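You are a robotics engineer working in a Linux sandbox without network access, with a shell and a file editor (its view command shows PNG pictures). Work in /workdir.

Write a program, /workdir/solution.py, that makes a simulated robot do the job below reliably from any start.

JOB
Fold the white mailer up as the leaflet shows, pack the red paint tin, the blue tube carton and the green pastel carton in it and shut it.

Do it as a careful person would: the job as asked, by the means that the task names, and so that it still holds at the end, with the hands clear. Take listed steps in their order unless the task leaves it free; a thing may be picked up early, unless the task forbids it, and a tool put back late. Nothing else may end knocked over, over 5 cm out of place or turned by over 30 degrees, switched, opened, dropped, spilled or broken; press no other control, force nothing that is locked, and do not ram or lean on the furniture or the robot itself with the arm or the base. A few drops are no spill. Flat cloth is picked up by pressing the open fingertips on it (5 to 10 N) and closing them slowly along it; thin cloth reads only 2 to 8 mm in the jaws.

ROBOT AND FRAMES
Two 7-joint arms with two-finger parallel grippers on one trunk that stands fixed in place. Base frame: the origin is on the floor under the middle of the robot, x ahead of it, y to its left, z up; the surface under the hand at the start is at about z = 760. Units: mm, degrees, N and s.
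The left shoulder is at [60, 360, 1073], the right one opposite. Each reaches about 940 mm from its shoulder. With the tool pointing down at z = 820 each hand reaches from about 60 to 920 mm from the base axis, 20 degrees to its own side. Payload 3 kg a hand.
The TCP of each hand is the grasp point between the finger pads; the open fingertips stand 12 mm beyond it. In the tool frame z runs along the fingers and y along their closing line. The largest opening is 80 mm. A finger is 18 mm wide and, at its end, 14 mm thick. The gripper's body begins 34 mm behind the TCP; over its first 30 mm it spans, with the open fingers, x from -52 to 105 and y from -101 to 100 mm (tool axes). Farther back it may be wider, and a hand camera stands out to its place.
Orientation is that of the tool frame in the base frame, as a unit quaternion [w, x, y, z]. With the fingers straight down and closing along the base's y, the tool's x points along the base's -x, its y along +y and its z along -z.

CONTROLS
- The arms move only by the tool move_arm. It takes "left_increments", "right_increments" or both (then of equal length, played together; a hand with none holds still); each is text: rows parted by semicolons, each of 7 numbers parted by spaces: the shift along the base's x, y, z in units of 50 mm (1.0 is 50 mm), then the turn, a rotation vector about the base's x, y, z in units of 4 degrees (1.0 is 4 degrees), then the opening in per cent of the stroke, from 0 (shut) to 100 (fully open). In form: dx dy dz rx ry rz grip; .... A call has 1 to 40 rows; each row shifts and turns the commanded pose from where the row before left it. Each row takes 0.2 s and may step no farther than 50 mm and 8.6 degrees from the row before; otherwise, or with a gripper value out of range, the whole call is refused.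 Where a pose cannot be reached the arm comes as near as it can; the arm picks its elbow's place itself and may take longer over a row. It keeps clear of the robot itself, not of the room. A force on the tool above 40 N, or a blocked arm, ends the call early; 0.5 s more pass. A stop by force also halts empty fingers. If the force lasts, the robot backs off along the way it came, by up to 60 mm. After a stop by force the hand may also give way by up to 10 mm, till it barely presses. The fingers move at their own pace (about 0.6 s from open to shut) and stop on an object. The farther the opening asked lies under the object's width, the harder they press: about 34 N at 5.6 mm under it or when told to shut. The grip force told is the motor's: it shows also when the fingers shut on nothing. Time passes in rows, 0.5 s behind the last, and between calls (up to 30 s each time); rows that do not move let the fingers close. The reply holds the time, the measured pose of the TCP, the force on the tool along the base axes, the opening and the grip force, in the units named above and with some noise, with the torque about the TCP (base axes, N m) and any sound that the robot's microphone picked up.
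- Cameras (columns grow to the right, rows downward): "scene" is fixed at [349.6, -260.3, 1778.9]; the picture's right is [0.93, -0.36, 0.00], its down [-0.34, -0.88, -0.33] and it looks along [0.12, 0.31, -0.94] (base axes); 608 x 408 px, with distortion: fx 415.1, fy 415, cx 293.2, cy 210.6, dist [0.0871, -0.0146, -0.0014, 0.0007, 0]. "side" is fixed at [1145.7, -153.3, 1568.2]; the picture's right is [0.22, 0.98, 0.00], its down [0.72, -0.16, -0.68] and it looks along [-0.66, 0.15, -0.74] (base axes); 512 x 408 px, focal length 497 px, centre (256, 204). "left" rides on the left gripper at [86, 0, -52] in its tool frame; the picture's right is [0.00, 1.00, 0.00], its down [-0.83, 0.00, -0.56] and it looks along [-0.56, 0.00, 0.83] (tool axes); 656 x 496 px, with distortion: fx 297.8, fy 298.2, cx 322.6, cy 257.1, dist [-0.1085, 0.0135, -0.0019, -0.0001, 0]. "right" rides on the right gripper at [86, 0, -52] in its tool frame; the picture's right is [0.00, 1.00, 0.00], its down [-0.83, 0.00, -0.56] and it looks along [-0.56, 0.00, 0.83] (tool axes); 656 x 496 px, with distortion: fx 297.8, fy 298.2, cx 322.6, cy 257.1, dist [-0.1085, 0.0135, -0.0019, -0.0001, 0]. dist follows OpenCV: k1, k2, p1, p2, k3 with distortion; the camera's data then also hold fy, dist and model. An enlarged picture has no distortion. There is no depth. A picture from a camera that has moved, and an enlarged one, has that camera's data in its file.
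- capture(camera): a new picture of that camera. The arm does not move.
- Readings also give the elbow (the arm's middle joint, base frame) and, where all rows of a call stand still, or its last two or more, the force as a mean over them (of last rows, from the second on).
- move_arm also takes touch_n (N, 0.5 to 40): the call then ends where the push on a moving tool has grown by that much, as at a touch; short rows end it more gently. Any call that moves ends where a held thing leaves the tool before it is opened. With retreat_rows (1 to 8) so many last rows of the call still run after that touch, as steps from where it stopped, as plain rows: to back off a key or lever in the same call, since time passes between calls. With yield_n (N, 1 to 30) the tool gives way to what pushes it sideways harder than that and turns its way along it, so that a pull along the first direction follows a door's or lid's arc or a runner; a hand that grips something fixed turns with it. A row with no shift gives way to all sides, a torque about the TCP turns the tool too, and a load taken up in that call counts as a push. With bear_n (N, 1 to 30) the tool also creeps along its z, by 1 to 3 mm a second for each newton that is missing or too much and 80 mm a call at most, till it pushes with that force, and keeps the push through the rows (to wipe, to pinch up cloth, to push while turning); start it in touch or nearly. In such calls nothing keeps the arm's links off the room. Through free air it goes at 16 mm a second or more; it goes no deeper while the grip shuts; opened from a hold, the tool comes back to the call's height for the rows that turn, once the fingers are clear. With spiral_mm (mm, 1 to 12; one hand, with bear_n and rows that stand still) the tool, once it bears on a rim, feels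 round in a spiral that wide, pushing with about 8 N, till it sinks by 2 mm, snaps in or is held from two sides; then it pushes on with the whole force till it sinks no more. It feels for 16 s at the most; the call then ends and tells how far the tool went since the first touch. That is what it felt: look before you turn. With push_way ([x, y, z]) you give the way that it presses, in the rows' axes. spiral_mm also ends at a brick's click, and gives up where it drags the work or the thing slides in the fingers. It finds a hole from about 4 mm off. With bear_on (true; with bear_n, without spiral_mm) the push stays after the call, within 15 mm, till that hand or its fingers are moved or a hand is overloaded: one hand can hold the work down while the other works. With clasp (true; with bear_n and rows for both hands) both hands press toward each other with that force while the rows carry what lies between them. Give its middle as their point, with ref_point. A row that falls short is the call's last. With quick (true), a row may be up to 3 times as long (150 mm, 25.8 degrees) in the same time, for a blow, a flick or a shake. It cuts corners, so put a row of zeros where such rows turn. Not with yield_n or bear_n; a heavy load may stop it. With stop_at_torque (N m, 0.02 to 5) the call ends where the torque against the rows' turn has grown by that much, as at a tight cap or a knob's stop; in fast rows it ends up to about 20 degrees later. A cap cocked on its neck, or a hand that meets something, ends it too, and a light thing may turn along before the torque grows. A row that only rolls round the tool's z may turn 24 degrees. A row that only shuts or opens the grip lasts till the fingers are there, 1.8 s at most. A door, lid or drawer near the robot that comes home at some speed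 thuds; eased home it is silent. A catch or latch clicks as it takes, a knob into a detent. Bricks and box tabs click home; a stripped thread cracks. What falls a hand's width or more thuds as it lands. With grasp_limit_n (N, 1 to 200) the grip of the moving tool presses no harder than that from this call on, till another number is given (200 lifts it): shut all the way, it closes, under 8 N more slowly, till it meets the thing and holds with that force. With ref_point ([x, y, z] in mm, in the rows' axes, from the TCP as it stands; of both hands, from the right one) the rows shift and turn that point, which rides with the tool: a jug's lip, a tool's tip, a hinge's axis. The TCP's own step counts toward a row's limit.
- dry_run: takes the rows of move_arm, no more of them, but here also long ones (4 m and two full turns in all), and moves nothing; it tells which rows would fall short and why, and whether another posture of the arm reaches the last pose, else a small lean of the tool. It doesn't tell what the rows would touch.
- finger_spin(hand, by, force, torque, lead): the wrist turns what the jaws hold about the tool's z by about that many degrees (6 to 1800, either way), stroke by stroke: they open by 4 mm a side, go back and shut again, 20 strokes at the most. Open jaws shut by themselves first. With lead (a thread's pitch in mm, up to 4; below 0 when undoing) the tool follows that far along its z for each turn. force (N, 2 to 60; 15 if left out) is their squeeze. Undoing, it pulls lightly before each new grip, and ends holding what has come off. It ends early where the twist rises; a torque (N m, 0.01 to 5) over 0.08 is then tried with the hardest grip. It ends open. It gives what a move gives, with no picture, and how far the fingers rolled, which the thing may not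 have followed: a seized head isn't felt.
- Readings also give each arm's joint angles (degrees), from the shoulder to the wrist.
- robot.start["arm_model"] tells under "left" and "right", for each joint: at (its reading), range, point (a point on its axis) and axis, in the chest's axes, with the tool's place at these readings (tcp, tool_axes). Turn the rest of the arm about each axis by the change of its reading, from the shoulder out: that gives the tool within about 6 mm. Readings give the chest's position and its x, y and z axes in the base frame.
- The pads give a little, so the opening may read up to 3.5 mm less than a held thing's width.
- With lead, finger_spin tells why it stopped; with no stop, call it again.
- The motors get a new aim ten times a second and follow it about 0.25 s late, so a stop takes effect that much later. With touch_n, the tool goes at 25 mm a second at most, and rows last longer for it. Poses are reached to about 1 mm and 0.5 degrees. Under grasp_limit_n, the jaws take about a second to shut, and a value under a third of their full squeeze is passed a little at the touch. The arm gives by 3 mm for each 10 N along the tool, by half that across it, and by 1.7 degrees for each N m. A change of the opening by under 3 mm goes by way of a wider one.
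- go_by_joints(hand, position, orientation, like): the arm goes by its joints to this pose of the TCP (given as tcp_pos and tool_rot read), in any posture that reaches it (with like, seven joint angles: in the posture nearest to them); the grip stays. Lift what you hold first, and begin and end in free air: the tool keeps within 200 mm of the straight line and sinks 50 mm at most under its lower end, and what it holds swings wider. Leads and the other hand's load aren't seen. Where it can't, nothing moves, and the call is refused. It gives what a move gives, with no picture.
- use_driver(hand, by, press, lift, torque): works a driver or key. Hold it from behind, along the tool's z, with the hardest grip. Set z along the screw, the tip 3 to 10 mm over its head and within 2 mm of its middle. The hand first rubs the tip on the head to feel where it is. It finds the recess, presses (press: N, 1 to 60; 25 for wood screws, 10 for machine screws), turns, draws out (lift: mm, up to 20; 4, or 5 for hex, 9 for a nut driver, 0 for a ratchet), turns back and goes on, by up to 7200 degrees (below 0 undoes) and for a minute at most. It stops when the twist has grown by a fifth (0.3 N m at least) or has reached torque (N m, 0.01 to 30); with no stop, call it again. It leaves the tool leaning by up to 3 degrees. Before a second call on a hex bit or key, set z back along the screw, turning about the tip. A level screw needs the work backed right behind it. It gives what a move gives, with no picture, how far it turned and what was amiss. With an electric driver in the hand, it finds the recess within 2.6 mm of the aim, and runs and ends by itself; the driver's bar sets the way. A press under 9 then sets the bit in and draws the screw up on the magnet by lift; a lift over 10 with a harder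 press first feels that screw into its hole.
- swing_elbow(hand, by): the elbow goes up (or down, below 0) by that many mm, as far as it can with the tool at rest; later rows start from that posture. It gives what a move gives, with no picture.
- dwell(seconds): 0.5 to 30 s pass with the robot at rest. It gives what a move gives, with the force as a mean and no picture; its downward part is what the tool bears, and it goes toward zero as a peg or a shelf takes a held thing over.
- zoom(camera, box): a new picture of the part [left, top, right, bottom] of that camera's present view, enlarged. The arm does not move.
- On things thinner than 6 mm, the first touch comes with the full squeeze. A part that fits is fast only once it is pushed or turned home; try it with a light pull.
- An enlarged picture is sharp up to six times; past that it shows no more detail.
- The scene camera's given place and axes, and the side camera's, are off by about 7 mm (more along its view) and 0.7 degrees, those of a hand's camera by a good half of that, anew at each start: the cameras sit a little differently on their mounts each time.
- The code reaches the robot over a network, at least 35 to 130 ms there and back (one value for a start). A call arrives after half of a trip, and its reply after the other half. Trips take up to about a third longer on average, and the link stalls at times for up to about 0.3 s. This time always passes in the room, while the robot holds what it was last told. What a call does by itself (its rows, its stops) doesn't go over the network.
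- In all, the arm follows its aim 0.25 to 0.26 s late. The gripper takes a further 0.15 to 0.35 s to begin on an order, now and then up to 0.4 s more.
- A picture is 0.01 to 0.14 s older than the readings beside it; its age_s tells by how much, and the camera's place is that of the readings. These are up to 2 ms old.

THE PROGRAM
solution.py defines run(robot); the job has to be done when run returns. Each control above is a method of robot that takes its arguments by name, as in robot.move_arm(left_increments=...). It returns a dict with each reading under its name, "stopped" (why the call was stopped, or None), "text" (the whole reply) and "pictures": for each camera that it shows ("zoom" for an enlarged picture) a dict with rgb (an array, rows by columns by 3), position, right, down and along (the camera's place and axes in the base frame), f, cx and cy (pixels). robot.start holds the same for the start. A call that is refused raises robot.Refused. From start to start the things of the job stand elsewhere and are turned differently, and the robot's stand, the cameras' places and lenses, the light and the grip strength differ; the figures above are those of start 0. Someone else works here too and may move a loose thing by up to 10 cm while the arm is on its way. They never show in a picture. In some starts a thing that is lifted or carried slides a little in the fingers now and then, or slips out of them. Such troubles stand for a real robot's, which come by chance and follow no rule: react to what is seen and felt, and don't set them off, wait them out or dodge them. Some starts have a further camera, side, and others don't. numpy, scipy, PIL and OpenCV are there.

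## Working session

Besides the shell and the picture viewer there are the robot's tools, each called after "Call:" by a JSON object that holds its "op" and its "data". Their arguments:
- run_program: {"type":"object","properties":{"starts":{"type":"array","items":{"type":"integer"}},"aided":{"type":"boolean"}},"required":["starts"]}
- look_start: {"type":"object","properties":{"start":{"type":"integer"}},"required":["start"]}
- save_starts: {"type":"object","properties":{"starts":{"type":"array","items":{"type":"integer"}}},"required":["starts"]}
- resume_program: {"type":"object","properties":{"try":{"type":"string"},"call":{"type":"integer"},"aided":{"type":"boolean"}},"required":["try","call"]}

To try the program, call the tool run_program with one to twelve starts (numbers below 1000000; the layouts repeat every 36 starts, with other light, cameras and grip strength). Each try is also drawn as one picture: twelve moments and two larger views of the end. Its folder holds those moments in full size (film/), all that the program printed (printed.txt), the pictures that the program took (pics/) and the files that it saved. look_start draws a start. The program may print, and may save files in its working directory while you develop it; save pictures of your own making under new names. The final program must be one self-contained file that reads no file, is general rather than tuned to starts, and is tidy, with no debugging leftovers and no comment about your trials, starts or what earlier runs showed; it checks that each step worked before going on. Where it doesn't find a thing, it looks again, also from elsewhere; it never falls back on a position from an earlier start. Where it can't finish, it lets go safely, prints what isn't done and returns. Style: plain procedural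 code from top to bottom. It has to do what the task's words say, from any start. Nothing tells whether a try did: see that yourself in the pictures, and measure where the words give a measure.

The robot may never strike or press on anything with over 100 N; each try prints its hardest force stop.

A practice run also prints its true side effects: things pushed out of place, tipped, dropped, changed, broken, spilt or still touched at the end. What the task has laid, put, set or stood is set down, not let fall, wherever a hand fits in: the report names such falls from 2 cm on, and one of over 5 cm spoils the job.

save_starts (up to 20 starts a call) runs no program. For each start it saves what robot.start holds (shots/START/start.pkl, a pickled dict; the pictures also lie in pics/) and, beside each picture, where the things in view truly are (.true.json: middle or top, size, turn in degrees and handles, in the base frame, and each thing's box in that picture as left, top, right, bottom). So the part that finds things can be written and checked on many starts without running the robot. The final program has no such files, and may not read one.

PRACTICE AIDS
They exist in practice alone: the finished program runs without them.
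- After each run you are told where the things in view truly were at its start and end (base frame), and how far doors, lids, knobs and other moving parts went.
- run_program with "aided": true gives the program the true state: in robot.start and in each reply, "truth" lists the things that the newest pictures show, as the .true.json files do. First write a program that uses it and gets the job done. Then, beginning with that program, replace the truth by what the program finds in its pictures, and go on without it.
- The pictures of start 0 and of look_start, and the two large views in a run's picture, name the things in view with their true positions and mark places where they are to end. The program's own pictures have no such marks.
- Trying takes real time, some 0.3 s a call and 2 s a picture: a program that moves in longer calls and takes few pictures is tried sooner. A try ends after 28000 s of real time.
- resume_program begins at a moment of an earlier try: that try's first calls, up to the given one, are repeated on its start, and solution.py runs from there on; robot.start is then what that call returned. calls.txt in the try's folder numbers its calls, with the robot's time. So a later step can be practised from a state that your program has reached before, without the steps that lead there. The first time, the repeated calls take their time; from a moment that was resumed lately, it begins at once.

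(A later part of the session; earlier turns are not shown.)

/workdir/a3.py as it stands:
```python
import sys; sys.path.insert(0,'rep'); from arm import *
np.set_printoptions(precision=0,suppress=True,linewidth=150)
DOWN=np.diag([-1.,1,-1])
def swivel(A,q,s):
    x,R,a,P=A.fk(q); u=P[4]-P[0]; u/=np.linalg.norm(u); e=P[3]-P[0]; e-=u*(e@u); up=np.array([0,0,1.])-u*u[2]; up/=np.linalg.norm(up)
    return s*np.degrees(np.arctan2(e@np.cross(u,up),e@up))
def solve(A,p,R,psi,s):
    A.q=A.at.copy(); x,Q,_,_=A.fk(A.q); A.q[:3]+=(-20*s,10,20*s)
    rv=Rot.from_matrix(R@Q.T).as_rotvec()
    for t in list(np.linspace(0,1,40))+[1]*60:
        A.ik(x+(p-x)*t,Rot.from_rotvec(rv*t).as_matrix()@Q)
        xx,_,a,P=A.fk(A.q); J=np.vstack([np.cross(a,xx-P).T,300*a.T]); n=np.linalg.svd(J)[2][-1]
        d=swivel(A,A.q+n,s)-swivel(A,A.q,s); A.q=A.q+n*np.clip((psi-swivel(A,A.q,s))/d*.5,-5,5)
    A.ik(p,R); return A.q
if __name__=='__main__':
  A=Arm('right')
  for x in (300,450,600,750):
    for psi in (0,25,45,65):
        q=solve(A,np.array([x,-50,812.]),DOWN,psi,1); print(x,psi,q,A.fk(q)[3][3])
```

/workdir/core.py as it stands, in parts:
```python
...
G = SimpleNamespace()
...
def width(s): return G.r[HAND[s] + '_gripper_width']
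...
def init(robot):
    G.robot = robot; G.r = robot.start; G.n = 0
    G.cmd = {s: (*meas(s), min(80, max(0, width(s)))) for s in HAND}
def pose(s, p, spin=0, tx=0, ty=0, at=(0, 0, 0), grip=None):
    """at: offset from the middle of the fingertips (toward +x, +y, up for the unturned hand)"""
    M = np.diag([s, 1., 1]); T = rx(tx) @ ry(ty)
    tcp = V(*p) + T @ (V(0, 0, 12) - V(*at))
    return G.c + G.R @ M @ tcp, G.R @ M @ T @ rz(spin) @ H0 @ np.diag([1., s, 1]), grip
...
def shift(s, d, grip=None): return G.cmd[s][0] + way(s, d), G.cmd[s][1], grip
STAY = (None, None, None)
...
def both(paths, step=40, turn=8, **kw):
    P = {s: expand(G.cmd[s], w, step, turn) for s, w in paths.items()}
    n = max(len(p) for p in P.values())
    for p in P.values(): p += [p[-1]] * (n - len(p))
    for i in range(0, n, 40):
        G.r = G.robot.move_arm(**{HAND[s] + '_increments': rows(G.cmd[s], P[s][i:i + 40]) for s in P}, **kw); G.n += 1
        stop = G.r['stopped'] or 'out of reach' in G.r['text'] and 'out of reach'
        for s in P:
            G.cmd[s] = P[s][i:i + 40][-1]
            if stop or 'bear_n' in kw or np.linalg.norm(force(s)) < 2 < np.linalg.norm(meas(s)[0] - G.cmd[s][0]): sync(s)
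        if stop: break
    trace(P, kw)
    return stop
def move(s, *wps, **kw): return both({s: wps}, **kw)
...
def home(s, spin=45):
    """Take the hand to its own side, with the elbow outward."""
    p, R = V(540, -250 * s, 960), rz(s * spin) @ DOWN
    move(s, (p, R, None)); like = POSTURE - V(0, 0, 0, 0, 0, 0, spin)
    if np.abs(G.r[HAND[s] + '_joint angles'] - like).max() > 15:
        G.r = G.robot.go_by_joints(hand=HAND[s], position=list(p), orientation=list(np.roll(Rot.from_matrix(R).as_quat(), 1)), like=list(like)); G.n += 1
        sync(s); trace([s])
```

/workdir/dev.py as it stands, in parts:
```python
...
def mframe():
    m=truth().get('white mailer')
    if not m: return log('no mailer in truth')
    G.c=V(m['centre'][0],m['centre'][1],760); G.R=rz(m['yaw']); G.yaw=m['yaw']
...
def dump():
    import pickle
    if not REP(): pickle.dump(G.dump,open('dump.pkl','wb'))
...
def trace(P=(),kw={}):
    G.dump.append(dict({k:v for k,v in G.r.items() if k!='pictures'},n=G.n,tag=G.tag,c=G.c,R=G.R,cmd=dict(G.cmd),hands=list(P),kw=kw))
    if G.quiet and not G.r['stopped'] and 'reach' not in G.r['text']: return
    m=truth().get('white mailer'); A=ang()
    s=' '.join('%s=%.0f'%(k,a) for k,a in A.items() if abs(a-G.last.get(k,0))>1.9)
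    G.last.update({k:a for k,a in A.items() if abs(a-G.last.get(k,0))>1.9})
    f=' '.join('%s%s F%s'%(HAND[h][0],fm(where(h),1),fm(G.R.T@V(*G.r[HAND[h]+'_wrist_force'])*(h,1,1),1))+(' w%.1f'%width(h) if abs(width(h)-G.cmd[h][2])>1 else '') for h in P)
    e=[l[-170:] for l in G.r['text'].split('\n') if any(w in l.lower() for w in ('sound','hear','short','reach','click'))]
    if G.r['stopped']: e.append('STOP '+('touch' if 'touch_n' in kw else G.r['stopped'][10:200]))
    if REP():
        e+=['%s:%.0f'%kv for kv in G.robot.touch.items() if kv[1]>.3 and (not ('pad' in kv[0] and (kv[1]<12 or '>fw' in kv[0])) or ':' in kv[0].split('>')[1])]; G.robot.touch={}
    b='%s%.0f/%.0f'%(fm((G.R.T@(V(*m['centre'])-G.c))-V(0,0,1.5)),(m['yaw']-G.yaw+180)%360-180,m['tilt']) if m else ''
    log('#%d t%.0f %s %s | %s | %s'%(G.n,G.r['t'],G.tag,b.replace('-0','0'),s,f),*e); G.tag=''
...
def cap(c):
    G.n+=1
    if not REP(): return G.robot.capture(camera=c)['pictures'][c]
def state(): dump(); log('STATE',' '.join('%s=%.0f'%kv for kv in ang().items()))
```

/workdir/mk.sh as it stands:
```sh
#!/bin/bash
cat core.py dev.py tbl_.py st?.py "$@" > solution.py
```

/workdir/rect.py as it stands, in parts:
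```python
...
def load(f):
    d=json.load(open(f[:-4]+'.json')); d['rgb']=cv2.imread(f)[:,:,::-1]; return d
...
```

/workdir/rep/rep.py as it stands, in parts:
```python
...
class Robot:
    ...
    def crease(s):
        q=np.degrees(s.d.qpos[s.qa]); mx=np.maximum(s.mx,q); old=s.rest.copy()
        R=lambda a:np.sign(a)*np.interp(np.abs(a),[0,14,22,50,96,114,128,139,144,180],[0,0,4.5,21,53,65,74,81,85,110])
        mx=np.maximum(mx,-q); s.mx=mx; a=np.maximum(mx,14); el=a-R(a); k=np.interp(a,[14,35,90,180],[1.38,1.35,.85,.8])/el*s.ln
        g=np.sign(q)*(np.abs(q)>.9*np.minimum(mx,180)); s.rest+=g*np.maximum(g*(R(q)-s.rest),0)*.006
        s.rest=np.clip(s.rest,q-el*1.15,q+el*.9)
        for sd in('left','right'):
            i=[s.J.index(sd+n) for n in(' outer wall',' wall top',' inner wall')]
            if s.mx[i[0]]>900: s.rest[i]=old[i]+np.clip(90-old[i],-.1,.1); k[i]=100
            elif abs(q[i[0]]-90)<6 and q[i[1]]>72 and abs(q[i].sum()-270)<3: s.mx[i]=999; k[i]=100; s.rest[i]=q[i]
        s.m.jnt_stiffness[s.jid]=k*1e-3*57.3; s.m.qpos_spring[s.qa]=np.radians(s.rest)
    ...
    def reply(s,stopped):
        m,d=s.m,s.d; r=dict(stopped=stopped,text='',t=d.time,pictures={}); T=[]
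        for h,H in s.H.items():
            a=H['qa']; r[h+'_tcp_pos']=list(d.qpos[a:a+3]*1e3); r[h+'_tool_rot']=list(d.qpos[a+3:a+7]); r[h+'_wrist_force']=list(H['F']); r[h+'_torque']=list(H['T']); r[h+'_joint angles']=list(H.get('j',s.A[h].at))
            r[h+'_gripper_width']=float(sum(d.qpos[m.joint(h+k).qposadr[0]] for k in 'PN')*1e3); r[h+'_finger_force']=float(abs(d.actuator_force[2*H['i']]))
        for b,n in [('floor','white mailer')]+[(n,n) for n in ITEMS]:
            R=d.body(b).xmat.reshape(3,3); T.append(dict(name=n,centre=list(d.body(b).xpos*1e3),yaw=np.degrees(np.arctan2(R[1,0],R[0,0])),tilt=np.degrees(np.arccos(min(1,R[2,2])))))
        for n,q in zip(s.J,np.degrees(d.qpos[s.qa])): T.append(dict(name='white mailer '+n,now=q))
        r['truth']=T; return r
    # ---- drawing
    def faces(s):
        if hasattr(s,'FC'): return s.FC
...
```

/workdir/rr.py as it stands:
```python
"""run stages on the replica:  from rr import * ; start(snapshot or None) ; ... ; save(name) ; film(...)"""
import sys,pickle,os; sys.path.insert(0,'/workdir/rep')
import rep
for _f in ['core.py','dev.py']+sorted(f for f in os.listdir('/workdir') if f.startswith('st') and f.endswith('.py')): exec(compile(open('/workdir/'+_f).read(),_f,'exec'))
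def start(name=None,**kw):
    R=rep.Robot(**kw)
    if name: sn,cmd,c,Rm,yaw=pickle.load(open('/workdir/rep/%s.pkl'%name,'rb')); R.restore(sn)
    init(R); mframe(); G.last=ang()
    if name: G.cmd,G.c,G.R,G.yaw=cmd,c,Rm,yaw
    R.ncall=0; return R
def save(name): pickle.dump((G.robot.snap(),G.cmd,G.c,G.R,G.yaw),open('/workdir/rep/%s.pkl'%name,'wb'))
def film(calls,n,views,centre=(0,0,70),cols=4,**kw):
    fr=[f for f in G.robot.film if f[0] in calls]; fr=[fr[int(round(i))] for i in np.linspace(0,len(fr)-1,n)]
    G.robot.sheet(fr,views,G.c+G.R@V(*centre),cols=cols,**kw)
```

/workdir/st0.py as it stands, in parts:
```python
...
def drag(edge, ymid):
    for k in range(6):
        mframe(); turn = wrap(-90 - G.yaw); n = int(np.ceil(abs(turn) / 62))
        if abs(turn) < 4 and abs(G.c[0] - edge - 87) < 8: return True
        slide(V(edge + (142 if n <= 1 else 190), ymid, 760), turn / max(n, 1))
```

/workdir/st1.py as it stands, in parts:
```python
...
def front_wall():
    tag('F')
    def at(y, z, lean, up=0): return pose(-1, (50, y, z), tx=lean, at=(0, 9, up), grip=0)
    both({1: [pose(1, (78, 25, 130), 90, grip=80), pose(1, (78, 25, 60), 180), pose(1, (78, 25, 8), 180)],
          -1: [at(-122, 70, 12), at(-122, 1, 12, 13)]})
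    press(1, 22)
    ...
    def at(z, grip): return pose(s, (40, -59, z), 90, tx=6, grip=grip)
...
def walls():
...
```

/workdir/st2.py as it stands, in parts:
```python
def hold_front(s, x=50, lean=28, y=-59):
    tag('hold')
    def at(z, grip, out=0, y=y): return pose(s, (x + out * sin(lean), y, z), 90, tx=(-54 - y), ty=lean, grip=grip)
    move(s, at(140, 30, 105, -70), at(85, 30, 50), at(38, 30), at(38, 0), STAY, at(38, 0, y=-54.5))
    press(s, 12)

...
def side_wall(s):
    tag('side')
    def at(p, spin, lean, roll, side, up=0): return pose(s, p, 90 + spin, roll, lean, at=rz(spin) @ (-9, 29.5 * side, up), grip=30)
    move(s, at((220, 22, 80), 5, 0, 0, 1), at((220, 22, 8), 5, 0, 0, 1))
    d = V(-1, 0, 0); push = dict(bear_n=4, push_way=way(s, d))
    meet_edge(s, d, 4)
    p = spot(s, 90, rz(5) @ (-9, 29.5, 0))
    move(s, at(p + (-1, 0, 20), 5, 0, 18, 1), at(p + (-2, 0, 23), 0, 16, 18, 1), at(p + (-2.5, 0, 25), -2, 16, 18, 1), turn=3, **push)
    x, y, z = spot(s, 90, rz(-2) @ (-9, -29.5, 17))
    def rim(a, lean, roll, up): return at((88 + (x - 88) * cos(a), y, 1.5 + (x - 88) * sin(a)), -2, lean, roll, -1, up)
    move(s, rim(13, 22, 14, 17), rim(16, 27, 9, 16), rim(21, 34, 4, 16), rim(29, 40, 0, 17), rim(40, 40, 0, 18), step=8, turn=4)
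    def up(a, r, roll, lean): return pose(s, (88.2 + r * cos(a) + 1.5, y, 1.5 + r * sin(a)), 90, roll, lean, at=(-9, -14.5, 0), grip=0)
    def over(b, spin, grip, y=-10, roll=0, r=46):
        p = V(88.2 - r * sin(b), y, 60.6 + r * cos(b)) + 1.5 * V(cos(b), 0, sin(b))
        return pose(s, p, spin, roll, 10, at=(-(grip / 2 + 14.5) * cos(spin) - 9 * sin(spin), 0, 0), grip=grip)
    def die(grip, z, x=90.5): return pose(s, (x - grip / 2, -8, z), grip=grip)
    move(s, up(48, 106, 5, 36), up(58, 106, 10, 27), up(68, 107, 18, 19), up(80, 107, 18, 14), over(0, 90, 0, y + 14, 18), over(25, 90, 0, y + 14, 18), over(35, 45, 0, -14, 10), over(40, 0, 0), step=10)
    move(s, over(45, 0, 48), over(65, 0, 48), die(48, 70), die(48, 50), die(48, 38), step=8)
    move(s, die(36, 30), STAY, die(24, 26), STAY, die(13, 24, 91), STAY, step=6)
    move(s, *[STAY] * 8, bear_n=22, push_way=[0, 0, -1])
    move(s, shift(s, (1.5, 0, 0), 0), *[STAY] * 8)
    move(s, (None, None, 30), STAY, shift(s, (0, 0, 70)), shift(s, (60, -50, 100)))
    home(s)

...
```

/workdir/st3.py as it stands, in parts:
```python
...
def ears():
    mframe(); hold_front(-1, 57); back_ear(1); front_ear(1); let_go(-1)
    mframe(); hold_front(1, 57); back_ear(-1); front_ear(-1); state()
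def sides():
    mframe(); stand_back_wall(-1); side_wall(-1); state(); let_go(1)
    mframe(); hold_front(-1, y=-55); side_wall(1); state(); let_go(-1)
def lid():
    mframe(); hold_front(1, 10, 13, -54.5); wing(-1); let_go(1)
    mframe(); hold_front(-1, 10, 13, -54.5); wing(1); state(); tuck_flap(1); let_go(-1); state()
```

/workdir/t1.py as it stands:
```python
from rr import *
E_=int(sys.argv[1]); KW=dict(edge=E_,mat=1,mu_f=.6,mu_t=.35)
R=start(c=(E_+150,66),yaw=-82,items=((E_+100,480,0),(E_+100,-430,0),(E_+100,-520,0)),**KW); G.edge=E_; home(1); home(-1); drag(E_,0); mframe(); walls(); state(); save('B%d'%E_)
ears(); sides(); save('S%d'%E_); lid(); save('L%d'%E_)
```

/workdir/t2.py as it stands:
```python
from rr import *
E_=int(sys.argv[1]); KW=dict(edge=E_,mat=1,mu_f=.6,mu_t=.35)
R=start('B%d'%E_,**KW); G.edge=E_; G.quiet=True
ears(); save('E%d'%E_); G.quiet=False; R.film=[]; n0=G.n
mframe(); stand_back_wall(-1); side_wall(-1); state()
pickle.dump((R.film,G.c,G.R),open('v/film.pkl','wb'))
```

```bash
cd /workdir
cat rep/arm.py a4.py; python3 dv.py 029_start8 59 61 riw,rwt p; python3 - <<'E'
import pickle,glob
D=pickle.load(open(glob.glob('/workdir/runs/029_start8/**/dump.pkl',recursive=True)[0],'rb'))
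for d in D:
    if d['n'] in(40,60): print(d['text'][-400:]); print([k for k in d])
E
tail -3 runs/029_start8/calls.txt
```

```text
import numpy as np, pickle
from scipy.spatial.transform import Rotation as Rot
AM=pickle.load(open('/workdir/shots/0/start.pkl','rb'))['arm_model']; CH=np.array([0,0,1073.])
def rot(a,t):
    K=np.array([[0,-a[2],a[1]],[a[2],0,-a[0]],[-a[1],a[0],0]]); return np.eye(3)+np.sin(t)*K+(1-np.cos(t))*K@K
class Arm:
    def __init__(s,h):
        m=AM[h]; s.at=np.array(m['at']); s.ax=np.array(m['axis']); s.ax/=np.linalg.norm(s.ax,axis=1)[:,None]; s.pt=np.array(m['point'])+CH; s.tcp=np.array(m['tcp'])+CH; s.R0=np.array(m['tool_axes']).T
        s.rng=np.array(m['range']); s.q=s.at.copy()
    def fk(s,q):
        R=np.eye(3); t=np.zeros(3); A=[]; P=[]
        for i in range(7):
            a=R@s.ax[i]; p=R@s.pt[i]+t; A.append(a); P.append(p); Q=rot(a,np.radians(q[i]-s.at[i])); R=Q@R; t=Q@(t-p)+p
        return R@s.tcp+t,R@s.R0,np.array(A),np.array(P)
    def ik(s,p,R,W=np.ones(7),k=0,nom=None,L=300,lam=3.,n=8):
        q=s.q.copy()
        for it in range(n):
            x,Q,A,P=s.fk(q); e=np.r_[p-x,L*Rot.from_matrix(R@Q.T).as_rotvec()]
            J=np.vstack([np.cross(A,x-P).T,L*A.T])*W; Ji=J.T@np.linalg.inv(J@J.T+lam**2*np.eye(6)); dq=Ji@e
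            if k and it==0: dq+=(np.eye(7)-Ji@J)@(k*np.radians(nom-q))
            q=np.clip(q+np.degrees(W*dq),*s.rng.T)
            if np.linalg.norm(e)<.05 and it: break
        s.q=q; return np.linalg.norm(e)
def balls(arm,q=None):
    x,R,A,P=arm.fk(arm.q if q is None else q); W=P[4]; f=A[4]*np.sign(A[4]@(P[4]-P[3])); b=A[5]; z=R[:,2]; B=[]
    def seg(n,a,c,r,k): B.extend((n,a+(c-a)*t,r) for t in np.linspace(0,1,k))
    seg('up',P[0],P[3],65,4); seg('el',P[3]-70*A[3],P[3]+70*A[3],58,3); seg('fa',W-330*f,W-220*f,58,3); seg('fb',W-200*f+70*b,W+80*b,42,6); seg('w5',W-5*b,W+75*b,52,3)
    seg('w6',P[6]-35*z,P[6]+60*z,48,4)
    for h in (55,85): seg('hb',x-h*z-80*R[:,1],x-h*z+80*R[:,1],24,7)
    seg('cam',x-64*z+96*R[:,0],x-64*z+96*R[:,0],22,1); seg('blk',x-62*z-36*R[:,0],x-62*z-36*R[:,0],22,1); seg('fin',x,x-25*z,20,2)
    return [n for n,_,_ in B],np.array([p for _,p,_ in B]),np.array([r for _,_,r in B])
def gap(L,Rr,ql=None,qr=None):
    n1,p1,r1=balls(L,ql); n2,p2,r2=balls(Rr,qr); d=np.linalg.norm(p1[:,None]-p2[None],axis=2)-r1[:,None]-r2[None]; i,j=np.unravel_index(d.argmin(),d.shape)
    return d.min(),n1[i]+'-'+n2[j]
from a3 import *
A=Arm('right')
def go(p,R,psi):
    x,Q,_,_=A.fk(A.q); rv=Rot.from_matrix(R@Q.T).as_rotvec()
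    for t in list(np.linspace(0,1,40))+[1]*30:
        A.ik(x+(p-x)*t,Rot.from_rotvec(rv*t).as_matrix()@Q)
        xx,_,a,P=A.fk(A.q); J=np.vstack([np.cross(a,xx-P).T,300*a.T]); n=np.linalg.svd(J)[2][-1]
        d=swivel(A,A.q+n,1)-swivel(A,A.q,1); A.q=A.q+n*np.clip((psi-swivel(A,A.q,1))/d*.5,-5,5)
    A.ik(p,R); return A.q.copy()
solve(A,np.array([590,-50,812.]),DOWN,45,1)
R45=Rot.from_euler('z',45,degrees=True).as_matrix()@DOWN
PS={psi:go(np.array([540,-250,960.]),R45,psi) for psi in (65,55,45,35,25,15)}
if len(sys.argv)<2: print(PS)
for e in sys.argv[1:]:
    path,tags=pickle.load(open('rep/path%s.pkl'%e,'rb')); print('==',e,tags)
    for h,s in (('right',1),('left',-1)):
        A=Arm(h); segs=[]; last=True
        for i,n,p,R in path[h]:
            at=np.linalg.norm(p-(540,-250*s,960))<3
            if not at and last: segs.append([])
            if not at and (not segs[-1] or np.linalg.norm(p-segs[-1][-1][1])>1): segs[-1].append((n,p,R))
            last=at
        for sg in segs[1:]:
            o=[]
            for psi,q in PS.items():
                A.q=q.copy(); Q=[]; E=0
                for n,p,R in sg: E=max(E,A.ik(p,R)); Q.append(A.q.copy())
                Q=np.array(Q); m=np.minimum(Q-A.rng[:,0],A.rng[:,1]-Q).min(0); m[[3,5]]=99
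                o.append('%d:%3.0f j%d%3.0f%s'%(psi,Q[:,5].min(),m.argmin()+1,m.min(),'!' if E>1 else ' '))
            print(h[0],sg[0][0],sg[-1][0],' '.join(o))
59: 91 78 r(82 -7 28) F(-4 -5 24) w15.6
60: - 78 r(146 -56 117) F(0 1 0) w30.4
61: 101 - r(262 -53 189) F(0 1 0) w30.4
ill pressing with: 12
right_torque: [0.06, -0.16, 0.03]
right_gripper_width: 2.7
right_finger_force: 29.8
right_joint angles: [-45.8, 76.3, 67.8, 123.6, -80.5, 36.8, -21.2]
right_elbow: [331.5, -534.2, 1116.7]
left joints allow a turn about the tool's z of: [270.0, -130.0]
chest position: [-0.8, 0.0, 1073.1]
chest axes: [[1.0, 0.0, 0.0006], [0.0, 1.0, 0.0], [-0.0006, 0.0, 1.0]]
heard: click, click
['stopped', 'text', 't', 'left_tcp_pos', 'left_tool_rot', 'left_wrist_force', 'left_mean force', 'left_torque', 'left_gripper_width', 'left_finger_force', 'left_joint angles', 'left_elbow', 'right_tcp_pos', 'right_tool_rot', 'right_wrist_force', 'right_mean force', 'right_still pressing with', 'right_torque', 'right_gripper_width', 'right_finger_force', 'right_joint angles', 'right_elbow', "left joints allow a turn about the tool's z of", 'chest position', 'chest axes', 'heard', 'truth', 'n', 'tag', 'c', 'R', 'cmd', 'hands', 'kw']
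0.001]
right_wrist_force: [0.9, 0.3, 0.1]
right_torque: [0.01, -0.02, 0.01]
right_gripper_width: 30.4
right_finger_force: 0.0
right_joint angles: [-48.1, 46.2, 75.3, 127.5, -57.9, 55.4, 63.0]
right_elbow: [279.8, -487.6, 1276.7]
right joints allow a turn about the tool's z of: [80.0, -280.0]
chest position: [-0.1, -0.0, 1073.0]
chest axes: [[1.0, 0.0, 0.0002], [0.0, 1.0, 0.0], [-0.0002, 0.0, 1.0]]
['stopped', 'text', 't', 'left_tcp_pos', 'left_tool_rot', 'left_wrist_force', 'left_still pressing with', 'left_torque', 'left_gripper_width', 'left_finger_force', 'left_joint angles', 'left_elbow', 'right_tcp_pos', 'right_tool_rot', 'right_wrist_force', 'right_torque', 'right_gripper_width', 'right_finger_force', 'right_joint angles', 'right_elbow', "right joints allow a turn about the tool's z of", 'chest position', 'chest axes', 'truth', 'n', 'tag', 'c', 'R', 'cmd', 'hands', 'kw']
127 358.2 s move_arm
128 360.0 s move_arm
129 360.1 s capture
```

```bash
cd /workdir; python3 - <<'E'
import pickle,glob
D=pickle.load(open(glob.glob('/workdir/runs/029_start8/**/dump.pkl',recursive=True)[0],'rb'))
print([(d['n'],d['heard']) for d in D if 'heard' in d])
D=pickle.load(open(glob.glob('/workdir/runs/028_start0/**/dump.pkl',recursive=True)[0],'rb'))
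print([(d['n'],d['heard']) for d in D if 'heard' in d])
E
cat a3.py | head -30; grep -n "heard\|click" $(find runs/023* -name log.txt) | cut -c1-200
```

```text
[(40, 'click, click')]
[]
import sys; sys.path.insert(0,'rep'); from arm import *
np.set_printoptions(precision=0,suppress=True,linewidth=150)
DOWN=np.diag([-1.,1,-1])
def swivel(A,q,s):
    x,R,a,P=A.fk(q); u=P[4]-P[0]; u/=np.linalg.norm(u); e=P[3]-P[0]; e-=u*(e@u); up=np.array([0,0,1.])-u*u[2]; up/=np.linalg.norm(up)
    return s*np.degrees(np.arctan2(e@np.cross(u,up),e@up))
def solve(A,p,R,psi,s):
    A.q=A.at.copy(); x,Q,_,_=A.fk(A.q); A.q[:3]+=(-20*s,10,20*s)
    rv=Rot.from_matrix(R@Q.T).as_rotvec()
    for t in list(np.linspace(0,1,40))+[1]*60:
        A.ik(x+(p-x)*t,Rot.from_rotvec(rv*t).as_matrix()@Q)
        xx,_,a,P=A.fk(A.q); J=np.vstack([np.cross(a,xx-P).T,300*a.T]); n=np.linalg.svd(J)[2][-1]
        d=swivel(A,A.q+n,s)-swivel(A,A.q,s); A.q=A.q+n*np.clip((psi-swivel(A,A.q,s))/d*.5,-5,5)
    A.ik(p,R); return A.q
if __name__=='__main__':
  A=Arm('right')
  for x in (300,450,600,750):
    for psi in (0,25,45,65):
        q=solve(A,np.array([x,-50,812.]),DOWN,psi,1); print(x,psi,q,A.fk(q)[3][3])
```

View /workdir/runs/029_start8/film/11_360s.png

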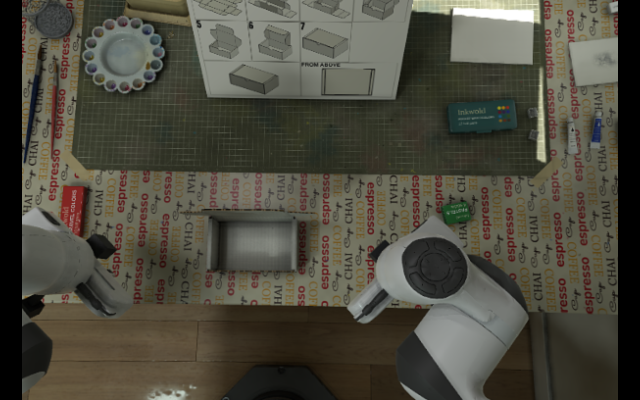

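```bash
cd /workdir; python3 - <<'E'
s=open('core.py').read()
s=s.replace("        stop = G.r['stopped'] or","        G.clicks += G.r.get('heard', '').count('click')\n        stop = G.r['stopped'] or")
s=s.replace("G.n = 0","G.n = 0; G.clicks = 0")
open('core.py','w').write(s)
s=open('st2.py').read()
a=s.index("    move(s, die(36, 30), STAY"); b=s.index("    move(s, (None, None, 30), STAY, shift(s, (0, 0, 70))")
s=s[:a]+"""    G.clicks = 0
    move(s, die(36, 30), STAY, step=6)
    for k in range(4):
        move(s, die(24, 27), STAY, die(16, 27), STAY, die(0, 27, 85.2), STAY, STAY, step=6)
        if width(s) < 12: move(s, (None, None, 12), STAY); move(s, *[STAY] * 10, bear_n=14 + 4 * k, push_way=[0, 0, -1])
        if G.clicks >= 2: break
"""+s[b:]
open('st2.py','w').write(s)
s=open('rep/rep.py').read()
s=s.replace("s.mx[i]=999; k[i]=100; s.rest[i]=q[i]","s.mx[i]=999; k[i]=100; s.rest[i]=q[i]; s.heard='click, click'")
s=s.replace("r['truth']=T; return r","r['truth']=T\n        if s.__dict__.get('heard'): r['heard']=s.heard; s.heard=None\n        return r")
open('rep/rep.py','w').write(s)
open('t1.py','w').write('''from rr import *
E_=int(sys.argv[1]); KW=dict(edge=E_,mat=1,mu_f=.6,mu_t=.35)
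R=start(c=(E_+150,66),yaw=-82,items=((E_+100,480,0),(E_+100,-430,0),(E_+100,-520,0)),**KW); G.edge=E_; home(1); home(-1); drag(E_,0); mframe(); walls(); state(); save('B%d'%E_)
ears(); sides(); save('S%d'%E_); lid(); save('L%d'%E_); pickle.dump((R.path,[(d['n'],d['tag']) for d in G.dump if d['tag']]),open('rep/path%d.pkl'%E_,'wb'))
''')
E
(python3 t1.py 315 > v/t1_315.txt; ./wr v/t1_315.txt) & python3 t1.py 365 > v/t1_365.txt; wait; ./wr v/t1_365.txt; python3 a4.py 315 365 | cut -c1-400
```

```text
STATE bw=87 fw=85 lbe=-0 lfe=-0 liw=0 llw=-0 low=0 lwt=0 lid=-0 rbe=-0 rfe=-0 riw=0 rlw=0 row=-0 rwt=0 tf=0
STATE bw=86 fw=90 lbe=99 lfe=97 liw=0 llw=2 low=-0 lwt=0 lid=0 rbe=98 rfe=96 riw=0 rlw=2 row=0 rwt=-0 tf=0
STATE bw=87 fw=90 lbe=91 lfe=90 liw=90 llw=2 low=90 lwt=90 lid=0 rbe=98 rfe=96 riw=0 rlw=2 row=0 rwt=-0 tf=0
STATE bw=87 fw=90 lbe=91 lfe=90 liw=90 llw=2 low=90 lwt=90 lid=0 rbe=91 rfe=90 riw=90 rlw=2 row=90 rwt=90 tf=0
STATE bw=85 fw=89 lbe=91 lfe=90 liw=90 llw=92 low=90 lwt=90 lid=1 rbe=91 rfe=90 riw=90 rlw=92 row=90 rwt=90 tf=-0
STATE bw=83 fw=85 lbe=91 lfe=90 liw=90 llw=92 low=90 lwt=90 lid=-21 rbe=91 rfe=90 riw=90 rlw=92 row=90 rwt=90 tf=38
#12F l:lim>j4:2; #12F l:low>j6:18; #12F l:lim>j3:1; #17F w:near>w6-hb:30; #47be r:block>rlw:17; #49be l:body>llw:; #53fe w:near>w6-hb:28; #62be l:block>llw:17; #62be r:body>rlw:1; #68fe w:near>hb-w6:28; #72nudge r:body>rlw:10; #80side w:near>hb-w6:31; #100side w:near>blk-hb:28; #100side w:near>w6-hb:37; #112wing l:lim>j2:12; #112wing l:miss>x:4; #114wing r:body>tf:1; #114wing r:body>lid:3; #122wing r:lim>j2:12; #122wing r:miss>x:5; #124wing l:body>tf:1; #124wing l:body>lid:3; 
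STATE bw=86 fw=85 lbe=-0 lfe=-0 liw=0 llw=0 low=-0 lwt=0 lid=-0 rbe=-0 rfe=-0 riw=0 rlw=0 row=-0 rwt=-0 tf=0
STATE bw=86 fw=90 lbe=99 lfe=97 liw=0 llw=1 low=0 lwt=-0 lid=0 rbe=98 rfe=96 riw=-0 rlw=2 row=0 rwt=-0 tf=0
STATE bw=87 fw=90 lbe=91 lfe=90 liw=90 llw=1 low=90 lwt=90 lid=0 rbe=98 rfe=96 riw=0 rlw=2 row=0 rwt=-0 tf=0
STATE bw=87 fw=90 lbe=91 lfe=90 liw=90 llw=1 low=90 lwt=90 lid=0 rbe=91 rfe=90 riw=90 rlw=2 row=90 rwt=90 tf=0
STATE bw=86 fw=89 lbe=91 lfe=90 liw=90 llw=92 low=90 lwt=90 lid=0 rbe=91 rfe=90 riw=90 rlw=92 row=90 rwt=90 tf=-0
STATE bw=84 fw=85 lbe=91 lfe=90 liw=90 llw=92 low=90 lwt=90 lid=-34 rbe=91 rfe=90 riw=90 rlw=92 row=90 rwt=90 tf=57
#12F l:lim>j7:12; #12F l:miss>x:21; #17F w:near>w6-hb:30; #45be r:block>rlw:25; #45be l:body>llw:1; #51fe w:near>w6-hb:28; #60be l:block>llw:28; #66fe w:near>hb-w6:28; #70nudge r:body>rlw:5; #76side l:lim>j2:; #78side w:near>hb-w6:31; #98side w:near>blk-hb:28; #98side w:near>w6-hb:37; #110wing l:lim>j2:12; #110wing l:miss>x:5; #112wing r:body>tf:2; #112wing r:body>lid:3; #121wing r:lim>j2:12; #121wing r:miss>x:6; #123wing l:body>tf:2; #123wing l:body>lid:2; #127flap r:padfP>tf:48; #127flap r:padfN>tf:52; #128flap r:palm>tf:42; 
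== 315 [(12, 'F'), (23, 'carry'), (25, 'B'), (40, 'carry'), (44, 'hold'), (47, 'be'), (52, 'fe'), (59, 'hold'), (62, 'be'), (67, 'fe'), (72, 'nudge'), (73, 'side'), (90, 'hold'), (93, 'side'), (109, 'hold'), (112, 'wing'), (119, 'hold'), (122, 'wing'), (127, 'flap')]
r 5 10 65: 49 j7 36  55: 37 j7 37  45: 27 j7 41  35: 20 j7 46  25: 17 j3 25  15: 15 j7 52 
r 12 20 65: 69 j2 22  55: 63 j2 28  45: 57 j2 35  35: 51 j2 41  25: 44 j2 47  15: 39 j2 53 
r 28 37 65: 49 j2 14  55: 42 j2 21  45: 36 j2 26  35: 31 j2 30  25: 29 j2 33  15: 28 j2 35 
r 47 56 65: 48 j2  7  55: 39 j2 18  45: 28 j2 25  35: 14 j2 33  25: -4 j2 40  15: -8 j2 46 
r 59 89 65: 44 j2 14  55: 35 j2 23  45: 25 j2 32  35: 14 j2 41  25:  3 j2 50  15: -2 j3 54 
r 93 106 65: 42 j2  8  55: 34 j2 16  45: 25 j2 22  35: 15 j2 27  25:  5 j2 32  15: -3 j2 34 
r 109 118 65: 56 j2 23  55: 48 j2 31  45: 39 j2 40  35: 29 j2 47  25: 20 j2 54  15: 14 j3 55 
r 122 126 65: 22 j2  0! 55: 22 j2  0! 45: 22 j2  0! 35: 22 j2  0! 25: 19 j2  4  15: 17 j2  9 
r 127 130 65: 43 j2 23  55: 35 j2 31  45: 26 j5 35  35: 15 j5 35  25:  4 j5 32  15:-33 j5  0!
l 5 11 65: 54 j2 35  55: 41 j7 36  45: 29 j7 40  35: 19 j3 47  25: 17 j3 33  15: 14 j3 15 
l 12 21 65: 54 j7  0! 55: 35 j7  0! 45: -6 j3 15  35: -6 j3 14  25: -6 j3 17  15: -5 j7 11 
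l 23 39 65: 52 j2 24  55: 43 j2 33  45: 33 j2 43  35: 21 j2 54  25:  9 j2 66  15:  4 j3 31 
l 40 42 65: 63 j2 31  55: 53 j2 40  45: 44 j2 49  35: 34 j2 57  25: 26 j2 64  15: 21 j3 63 
l 44 58 65: 44 j2 14  55: 35 j2 23  45: 26 j2 32  35: 14 j2 41  25:  4 j2 50  15: -2 j3 54 
l 62 71 65: 48 j2  7  55: 39 j2 18  45: 28 j2 25  35: 14 j2 33  25: -3 j2 39  15: -8 j2 46 
l 72 86 65: 42 j2  9  55: 34 j2 16  45: 25 j2 22  35: 15 j2 27  25:  7 j2 31  15: -1 j2 33 
l 90 108 65: 46 j2 14  55: 37 j2 23  45: 27 j2 32  35: 15 j2 41  25:  5 j2 49  15:  1 j3 55 
l 112 116 65: 23 j2  0! 55: 23 j2  0! 45: 23 j2  0! 35: 23 j2  0! 25: 21 j2  4  15: 18 j2  9 
l 119 133 65: 56 j2 23  55: 48 j2 31  45: 39 j2 39  35: 29 j2 47  25: 20 j2 54  15: 14 j3 56 
== 365 [(12, 'F'), (22, 'carry'), (24, 'B'), (39, 'carry'), (42, 'hold'), (45, 'be'), (50, 'fe'), (57, 'hold'), (60, 'be'), (65, 'fe'), (70, 'nudge'), (71, 'side'), (88, 'hold'), (91, 'side'), (107, 'hold'), (110, 'wing'), (118, 'hold'), (121, 'wing'), (127, 'flap')]
r 5 10 65: 51 j2 34  55: 41 j2 43  45: 31 j7 47  35: 25 j7 52  25: 22 j7 56  15: 20 j7 58 
r 12 20 65: 70 j2 21  55: 65 j2 26  45: 60 j2 32  35: 53 j2 37  25: 47 j2 43  15: 43 j2 47 
r 27 36 65: 46 j2 14  55: 38 j2 20  45: 31 j2 26  35: 27 j2 30  25: 25 j2 33  15: 24 j2 35 
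r 45 54 65: 48 j2  9  55: 38 j2 16  45: 28 j2 23  35: 16 j2 29  25:  4 j2 35  15: -1 j2 41 
r 57 87 65: 45 j2 12  55: 37 j2 20  45: 28 j2 28  35: 19 j2 36  25: 10 j2 43  15:  5 j2 50 
r 91 104 65: 44 j2  6  55: 36 j2 12  45: 28 j2 18  35: 20 j2 23  25: 12 j2 27  15:  5 j2 29 
r 107 117 65: 58 j2 21  55: 50 j2 29  45: 41 j2 36  35: 32 j2 43  25: 25 j2 48  15: 20 j2 53 
r 121 125 65: 27 j2  0! 55: 27 j2  0! 45: 27 j2  0! 35: 27 j2  0! 25: 25 j2  3  15: 23 j2  8 
r 127 130 65: 39 j2 23  55: 33 j2 29  45: 25 j2 36  35: 16 j5 40  25:  7 j5 40  15: -5 j5 36 
l 5 11 65: 55 j2 36  55: 44 j7 42  45: 34 j7 46  35: 26 j7 51  25: 22 j7 55  15: 21 j7 57 
l 12 21 65: 53 j7  0! 55: 39 j7  0! 45: 23 j7  0! 35: -4 j3  6  25: -5 j3  7  15: -5 j3  9 
l 22 38 65: 57 j2 20  55: 50 j2 28  45: 43 j2 35  35: 36 j2 43  25: 30 j2 49  15: 26 j2 54 
l 39 41 65: 64 j2 27  55: 56 j2 35  45: 48 j2 43  35: 40 j2 50  25: 32 j2 56  15: 26 j2 61 
l 42 56 65: 45 j2 12  55: 37 j2 20  45: 29 j2 28  35: 19 j2 36  25: 11 j2 43  15:  6 j2 50 
l 60 69 65: 48 j2  9  55: 38 j2 16  45: 28 j2 23  35: 16 j2 29  25:  5 j2 35  15: -1 j2 40 
l 70 84 65: 43 j2  6  55: 36 j2 12  45: 28 j2 18  35: 20 j2 23  25: 13 j2 26  15:  7 j2 29 
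l 88 106 65: 47 j2 12  55: 39 j2 20  45: 30 j2 28  35: 20 j2 36  25: 11 j2 43  15:  6 j2 50 
l 110 114 65: 28 j2  0! 55: 28 j2  0! 45: 28 j2  0! 35: 28 j2  0! 25: 26 j2  3  15: 24 j2  8 
l 118 132 65: 58 j2 21  55: 50 j2 28  45: 41 j2 36  35: 32 j2 42  25: 25 j2 48  15: 20 j2 53 
```

```bash
cd /workdir; python3 dv.py 029_start8 4 6 bw,rbe,rlw p;  python3 dv.py 029_start8 18 20 bw,lbe,llw p; python3 - <<'E'
import pickle,glob,numpy as np,sys
sys.path.insert(0,'rep'); from arm import *
np.set_printoptions(precision=0,suppress=True)
print(Arm('left').rng.T, Arm('right').rng.T)
for r in('028_start0','027_start1','028_start8'):
  D=pickle.load(open(glob.glob('/workdir/runs/%s/**/dump.pkl'%r,recursive=True)[0],'rb'))
  F=[d for d in D if d['tag']=='F' and -1 in d['hands']][:6]
  for d in F: print(r,d['n'],np.array(d['left_tcp_pos']),np.array(d['left_joint angles']),np.array(d['left_wrist_force']),(d['stopped'] or '')[:30])
E
```

```text
4be: - -10 -0 r(127 46 32) F(0 0 0) w79.9
6be: 66 152 -0 r(39 45 36) F(1 -1 0) w36.2
18hold: 69 - - r(56 -56 36) F(1 -2 13) w2.7
19be: - -10 1 l(127 45 30) F(-1 -1 0) w79.8
[[-164.  -99. -164.    6. -164.  -33. -209.]
 [ 164.   99.  164.  174.  164.  179.  119.]] [[-164.  -99. -164.    6. -164.  -33. -209.]
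 [ 164.   99.  164.  174.  164.  179.  119.]]
028_start0 40 [325.  54. 759.] [ -29.   55.   65.  147. -103.   53.  119.] [ 0. -0.  0.] 
028_start0 43 [334.  55. 759.] [ -29.   55.   65.  146. -102.   53.  117.] [-6.  3. -0.] 
028_start0 44 [346.  55. 796.] [-34.  52.  71. 147. -95.  52. 112.] [-5.  2. -2.] 
028_start0 45 [419.  51. 796.] [ -32.   52.   68.  140. -100.   52.  109.] [-8.  1.  5.] 
028_start0 46 [348.  53. 861.] [-44.  48.  85. 149. -82.  54. 103.] [-0.  0. -0.] 
028_start0 50 [539. 251. 960.] [-74.  61.  95. 132. -64.  75.  11.] [-0. -1. -0.] 
027_start1 53 [271.  50. 758.] [-90. -24. 149. 160. -16.  -6.  79.] [-0. -1.  0.] 
028_start8 35 [424.  42. 757.] [ -3.  36.  38. 134. -82.  27. 106.] [ 0.  1. -0.] 
028_start8 38 [435.  43. 757.] [ -4.  37.  37. 133. -81.  27. 104.] [-4.  2. -1.] 
028_start8 39 [447.  44. 794.] [ -8.  32.  42. 134. -72.  28.  96.] [-3. -1. -2.] 
028_start8 40 [520.  44. 796.] [ -5.  35.  36. 126. -78.  28.  97.] [-7.  1.  5.] 
028_start8 41 [449.  42. 861.] [-16.  22.  52. 138. -52.  30.  81.] [-0. -0.  0.] 
028_start8 44 [541. 248. 959.] [-76.  27.  90. 135. -36.  51.  -6.] [-0.  0.  1.] 
```

```bash
cd /workdir; python3 - <<'E'
s=open('rep/arm.py').read()
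s=s.replace("            if k and it==0:","""            hit=((q>=s.rng[:,1]-1e-6)&(dq>0))|((q<=s.rng[:,0]+1e-6)&(dq<0))
            if hit.any(): J=J*~hit; Ji=J.T@np.linalg.inv(J@J.T+lam**2*np.eye(6)); dq=Ji@e
            if k and it==0:""")
open('rep/arm.py','w').write(s)
s=open('st1.py').read()
s=s.replace("return pose(-1, (50, y, z), tx=lean, at=(0, 9, up), grip=0)\n    both({1: [pose(1, (78, 25, 130), 90, grip=80), pose(1, (78, 25, 60), 180), pose(1, (78, 25, 8), 180)],\n          -1: [at(-122, 70, 12), at(-122, 1, 12, 13)]})",
"return pose(-1, (58, y, z), 180, tx=lean, at=(0, 9, up), grip=0)\n    both({1: [pose(1, (110, 25, 130), 110, grip=80), pose(1, (88, 25, 60), 180), pose(1, (88, 25, 8), 180)],\n          -1: [pose(-1, (130, -100, 140), 110, grip=0), at(-122, 70, 12), at(-122, 1, 12, 13)]})")
open('st1.py','w').write(s)
open('t2.py','w').write('''from rr import *
for E_ in map(int,sys.argv[1:]):
    KW=dict(edge=E_,mat=1,mu_f=.6,mu_t=.35)
    R=start(c=(E_+87,0),yaw=-90,items=((E_+100,480,0),(E_+100,-430,0),(E_+100,-520,0)),**KW); G.edge=E_; home(1); home(-1); front_wall(); move(1, shift(1, (0, 0, 90))); home(1); home(-1); state()
    pickle.dump((R.path,[(d['n'],d['tag']) for d in G.dump if d['tag']]),open('rep/path%d.pkl'%(E_+1),'wb')); G.dump=[]
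''')
E
python3 t2.py 315 465 > v/c.txt; ./wr v/c.txt; grep -o "w:near[^ ]*" v/c.txt | tr '\n' ' '; python3 a4.py 316 466;  python3 a4.py 365 | grep "110 114\|121 125"
```

```text
STATE bw=0 fw=85 lbe=0 lfe=-0 liw=-0 llw=0 low=-0 lwt=0 lid=0 rbe=0 rfe=-0 riw=0 rlw=0 row=-0 rwt=0 tf=-0
STATE bw=0 fw=85 lbe=0 lfe=-0 liw=0 llw=0 low=-0 lwt=0 lid=0 rbe=0 rfe=-0 riw=0 rlw=0 row=0 rwt=0 tf=-0

w:near>cam-hb:4 w:near>cam-hb:19 w:near>w6-hb:19 w:near>cam-hb:18 w:near>cam-hb:10 w:near>cam-hb:1 w:near>cam-hb:4 w:near>cam-hb:19 w:near>w6-hb:19 w:near>cam-hb:18 w:near>cam-hb:10 w:near>cam-hb:3 == 316 [(5, 'F')]
r 5 13 65: 70 j2 22  55: 64 j2 28  45: 58 j2 35  35: 52 j2 41  25: 45 j2 47  15: 38 j2 54 
l 5 14 65: 65 j2 30  55: 57 j2 38  45: 48 j2 47  35: 35 j3 54  25: 14 j3 49  15: -8 j3 13 
== 466 [(5, 'F')]
r 5 13 65: 72 j2 17  55: 68 j2 22  45: 61 j2 27  35: 55 j2 32  25: 49 j2 36  15: 45 j2 40 
l 5 14 65: 66 j2 25  55: 60 j2 31  45: 54 j2 38  35: 48 j2 44  25: 42 j2 50  15: 35 j2 56 
r 121 125 65: 27 j2  0  55: 27 j2  0  45: 27 j2  0  35: 27 j2  0  25: 25 j2  3  15: 23 j2  8 
l 110 114 65: 28 j2  0  55: 28 j2  0  45: 28 j2  0  35: 28 j2  0  25: 26 j2  3  15: 24 j2  8 
```

```bash
cd /workdir; cat > e9.py <<'E'
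def run(robot):
    init(robot); G.edge=465; mframe(); G.quiet=True; hold_front(1, 57); sides(); G.quiet=False; lid(); cap('scene')
E
sed -n 90,96p runs/029_start8/calls.txt; sed -i 's/G.quiet=True; hold_front(1, 57); sides()/G.quiet=True; G.cmd[1]=(*G.cmd[1][:2],0); press(1,12); sides()/' e9.py
python3 - <<'E'
s=open('/workdir/dev.py').read()
s=s.replace("if G.quiet and not G.r['stopped'] and","if G.quiet and not G.r['stopped'] and 'heard' not in G.r and")
open('/workdir/dev.py','w').write(s)
E
./mk.sh e9.py
```

```text
90 256.6 s move_arm
91 258.2 s move_arm
92 259.6 s move_arm
93 261.6 s move_arm
94 270.3 s move_arm
95 273.7 s move_arm
96 275.0 s move_arm
```

Call:
{"op": "resume_program", "data": {"try": "029_start8", "call": 93, "aided": true}}

```text
start 8: the program ran to its end; ended at 470 s after 75 calls; force stops 0; side effects: none; picture: runs/030_start8/film.png
truly, at the start (base frame, mm): white mailer middle [648.0, -182.0, 763.0], turned -30.0 degrees; red paint tin middle [651.0, 191.0, 769.0], turned -37.0 degrees; white mailer inside top [650.0, -178.0, 764.0], turned -30.0 degrees; blue tube carton middle [531.0, -389.0, 768.0], turned -176.0 degrees; green pastel carton middle [672.0, -416.0, 768.0], turned 103.0 degrees; white mailer left inner wall middle [489.0, -90.0, 762.0], turned to 0.0 degrees (shut 90.0, open 0.0); white mailer front wall middle [606.0, -254.0, 762.0], turned to 0.0 degrees (shut 90.0, open 0.0); white mailer left front ear middle [513.0, -199.0, 762.0], turned to 0.2 degrees (shut 90.0, open 0.0); white mailer left wall top middle [517.0, -106.0, 762.0], turned to 0.0 degrees (shut 90.0, open 0.0); white mailer left back ear middle [595.0, -56.0, 762.0], turned to 0.0 degrees (shut 90.0, open 0.0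); white mailer left outer wall middle [545.0, -123.0, 762.0], turned to 0.2 degrees (shut 90.0, open 0.0); white mailer right front ear middle [701.0, -307.0, 763.0], turned to -0.0 degrees (shut 90.0, open 0.0); white mailer left lid wing middle [645.0, 11.0, 763.0], turned to -0.0 degrees (shut 90.0, open 0.0); white mailer right outer wall middle [750.0, -240.0, 763.0], turned to 0.0 degrees (shut 90.0, open 0.0); white mailer right wall top middle [778.0, -257.0, 764.0], turned to -0.0 degrees (shut 90.0, open 0.0); white mailer back wall middle [689.0, -109.0, 763.0], turned to -0.0 degrees (shut 90.0, open 0.0)
truly, at the end (base frame, mm): white mailer middle [593.0, 12.0, 761.0], turned -90.0 degrees; red paint tin middle [661.0, 401.0, 769.0], turned 0.0 degrees; white mailer inside top [597.0, 12.0, 763.0], turned -90.0 degrees; blue tube carton middle [545.0, -399.0, 768.0], turned 180.0 degrees; green pastel carton middle [672.0, -416.0, 768.0], turned 103.0 degrees; white mailer right inner wall middle [593.0, -170.0, 771.0], turned to 19.2 degrees (shut 90.0, open 0.0); white mailer left wall top middle [594.0, 97.0, 821.0], turned to 87.1 degrees (shut 90.0, open 0.0); white mailer left lid wing middle [657.0, 89.0, 877.0], turned to 90.0 degrees (shut 90.0, open 0.0); white mailer left front ear middle [563.0, 97.0, 790.0], turned to 89.5 degrees (shut 90.0, open 0.0); white mailer right lid wing middle [656.0, -65.0, 877.0], turned to 90.0 degrees (shut 90.0, open 0.0); white mailer right wall top middle [593.0, -139.0, 762.0], turned to -1.1 degrees (shut 90.0, open 0.0); white mailer left outer wall middle [594.0, 100.0, 791.0], turned to 89.5 degrees (shut 90.0, open 0.0); white mailer left inner wall middle [594.0, 93.0, 792.0], turned to 92.2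 degrees (shut 90.0, open 0.0); white mailer left back ear middle [625.0, 97.0, 790.0], turned to 89.5 degrees (shut 90.0, open 0.0); white mailer right front ear middle [562.0, -72.0, 790.0], turned to 92.1 degrees (shut 90.0, open 0.0); white mailer right outer wall middle [593.0, -106.0, 762.0], turned to 0.3 degrees (shut 90.0, open 0.0)
truly, parts that move: white mailer left inner wall turns from 90 (shut) to 0 (open) degrees: 0 at the start, 0 to 109.4 on the way, 92.2 at the end; white mailer front wall turns from 90 (shut) to 0 (open) degrees: 0 at the start, 0 to 91.3 on the way, 89 at the end; white mailer left front ear turns from 90 (shut) to 0 (open) degrees: 0.2 at the start, -0.6 to 157.9 on the way, 89.5 at the end; white mailer left wall top turns from 90 (shut) to 0 (open) degrees: 0 at the start, -0.6 to 99.2 on the way, 87.1 at the end; white mailer left back ear turns from 90 (shut) to 0 (open) degrees: 0 at the start, -10.2 to 157.7 on the way, 89.5 at the end; white mailer left outer wall turns from 90 (shut) to 0 (open) degrees: 0.2 at the start, 0.1 to 90.5 on the way, 89.5 at the end; white mailer right front ear turns from 90 (shut) to 0 (open) degrees: -0 at the start, -2.2 to 160.6 on the way, 92.1 at the end; white mailer left lid wing turns from 90 (shut) to 0 (open) degrees: -0 at the start, -0 to 154.1 on the way, 90 at the end
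```

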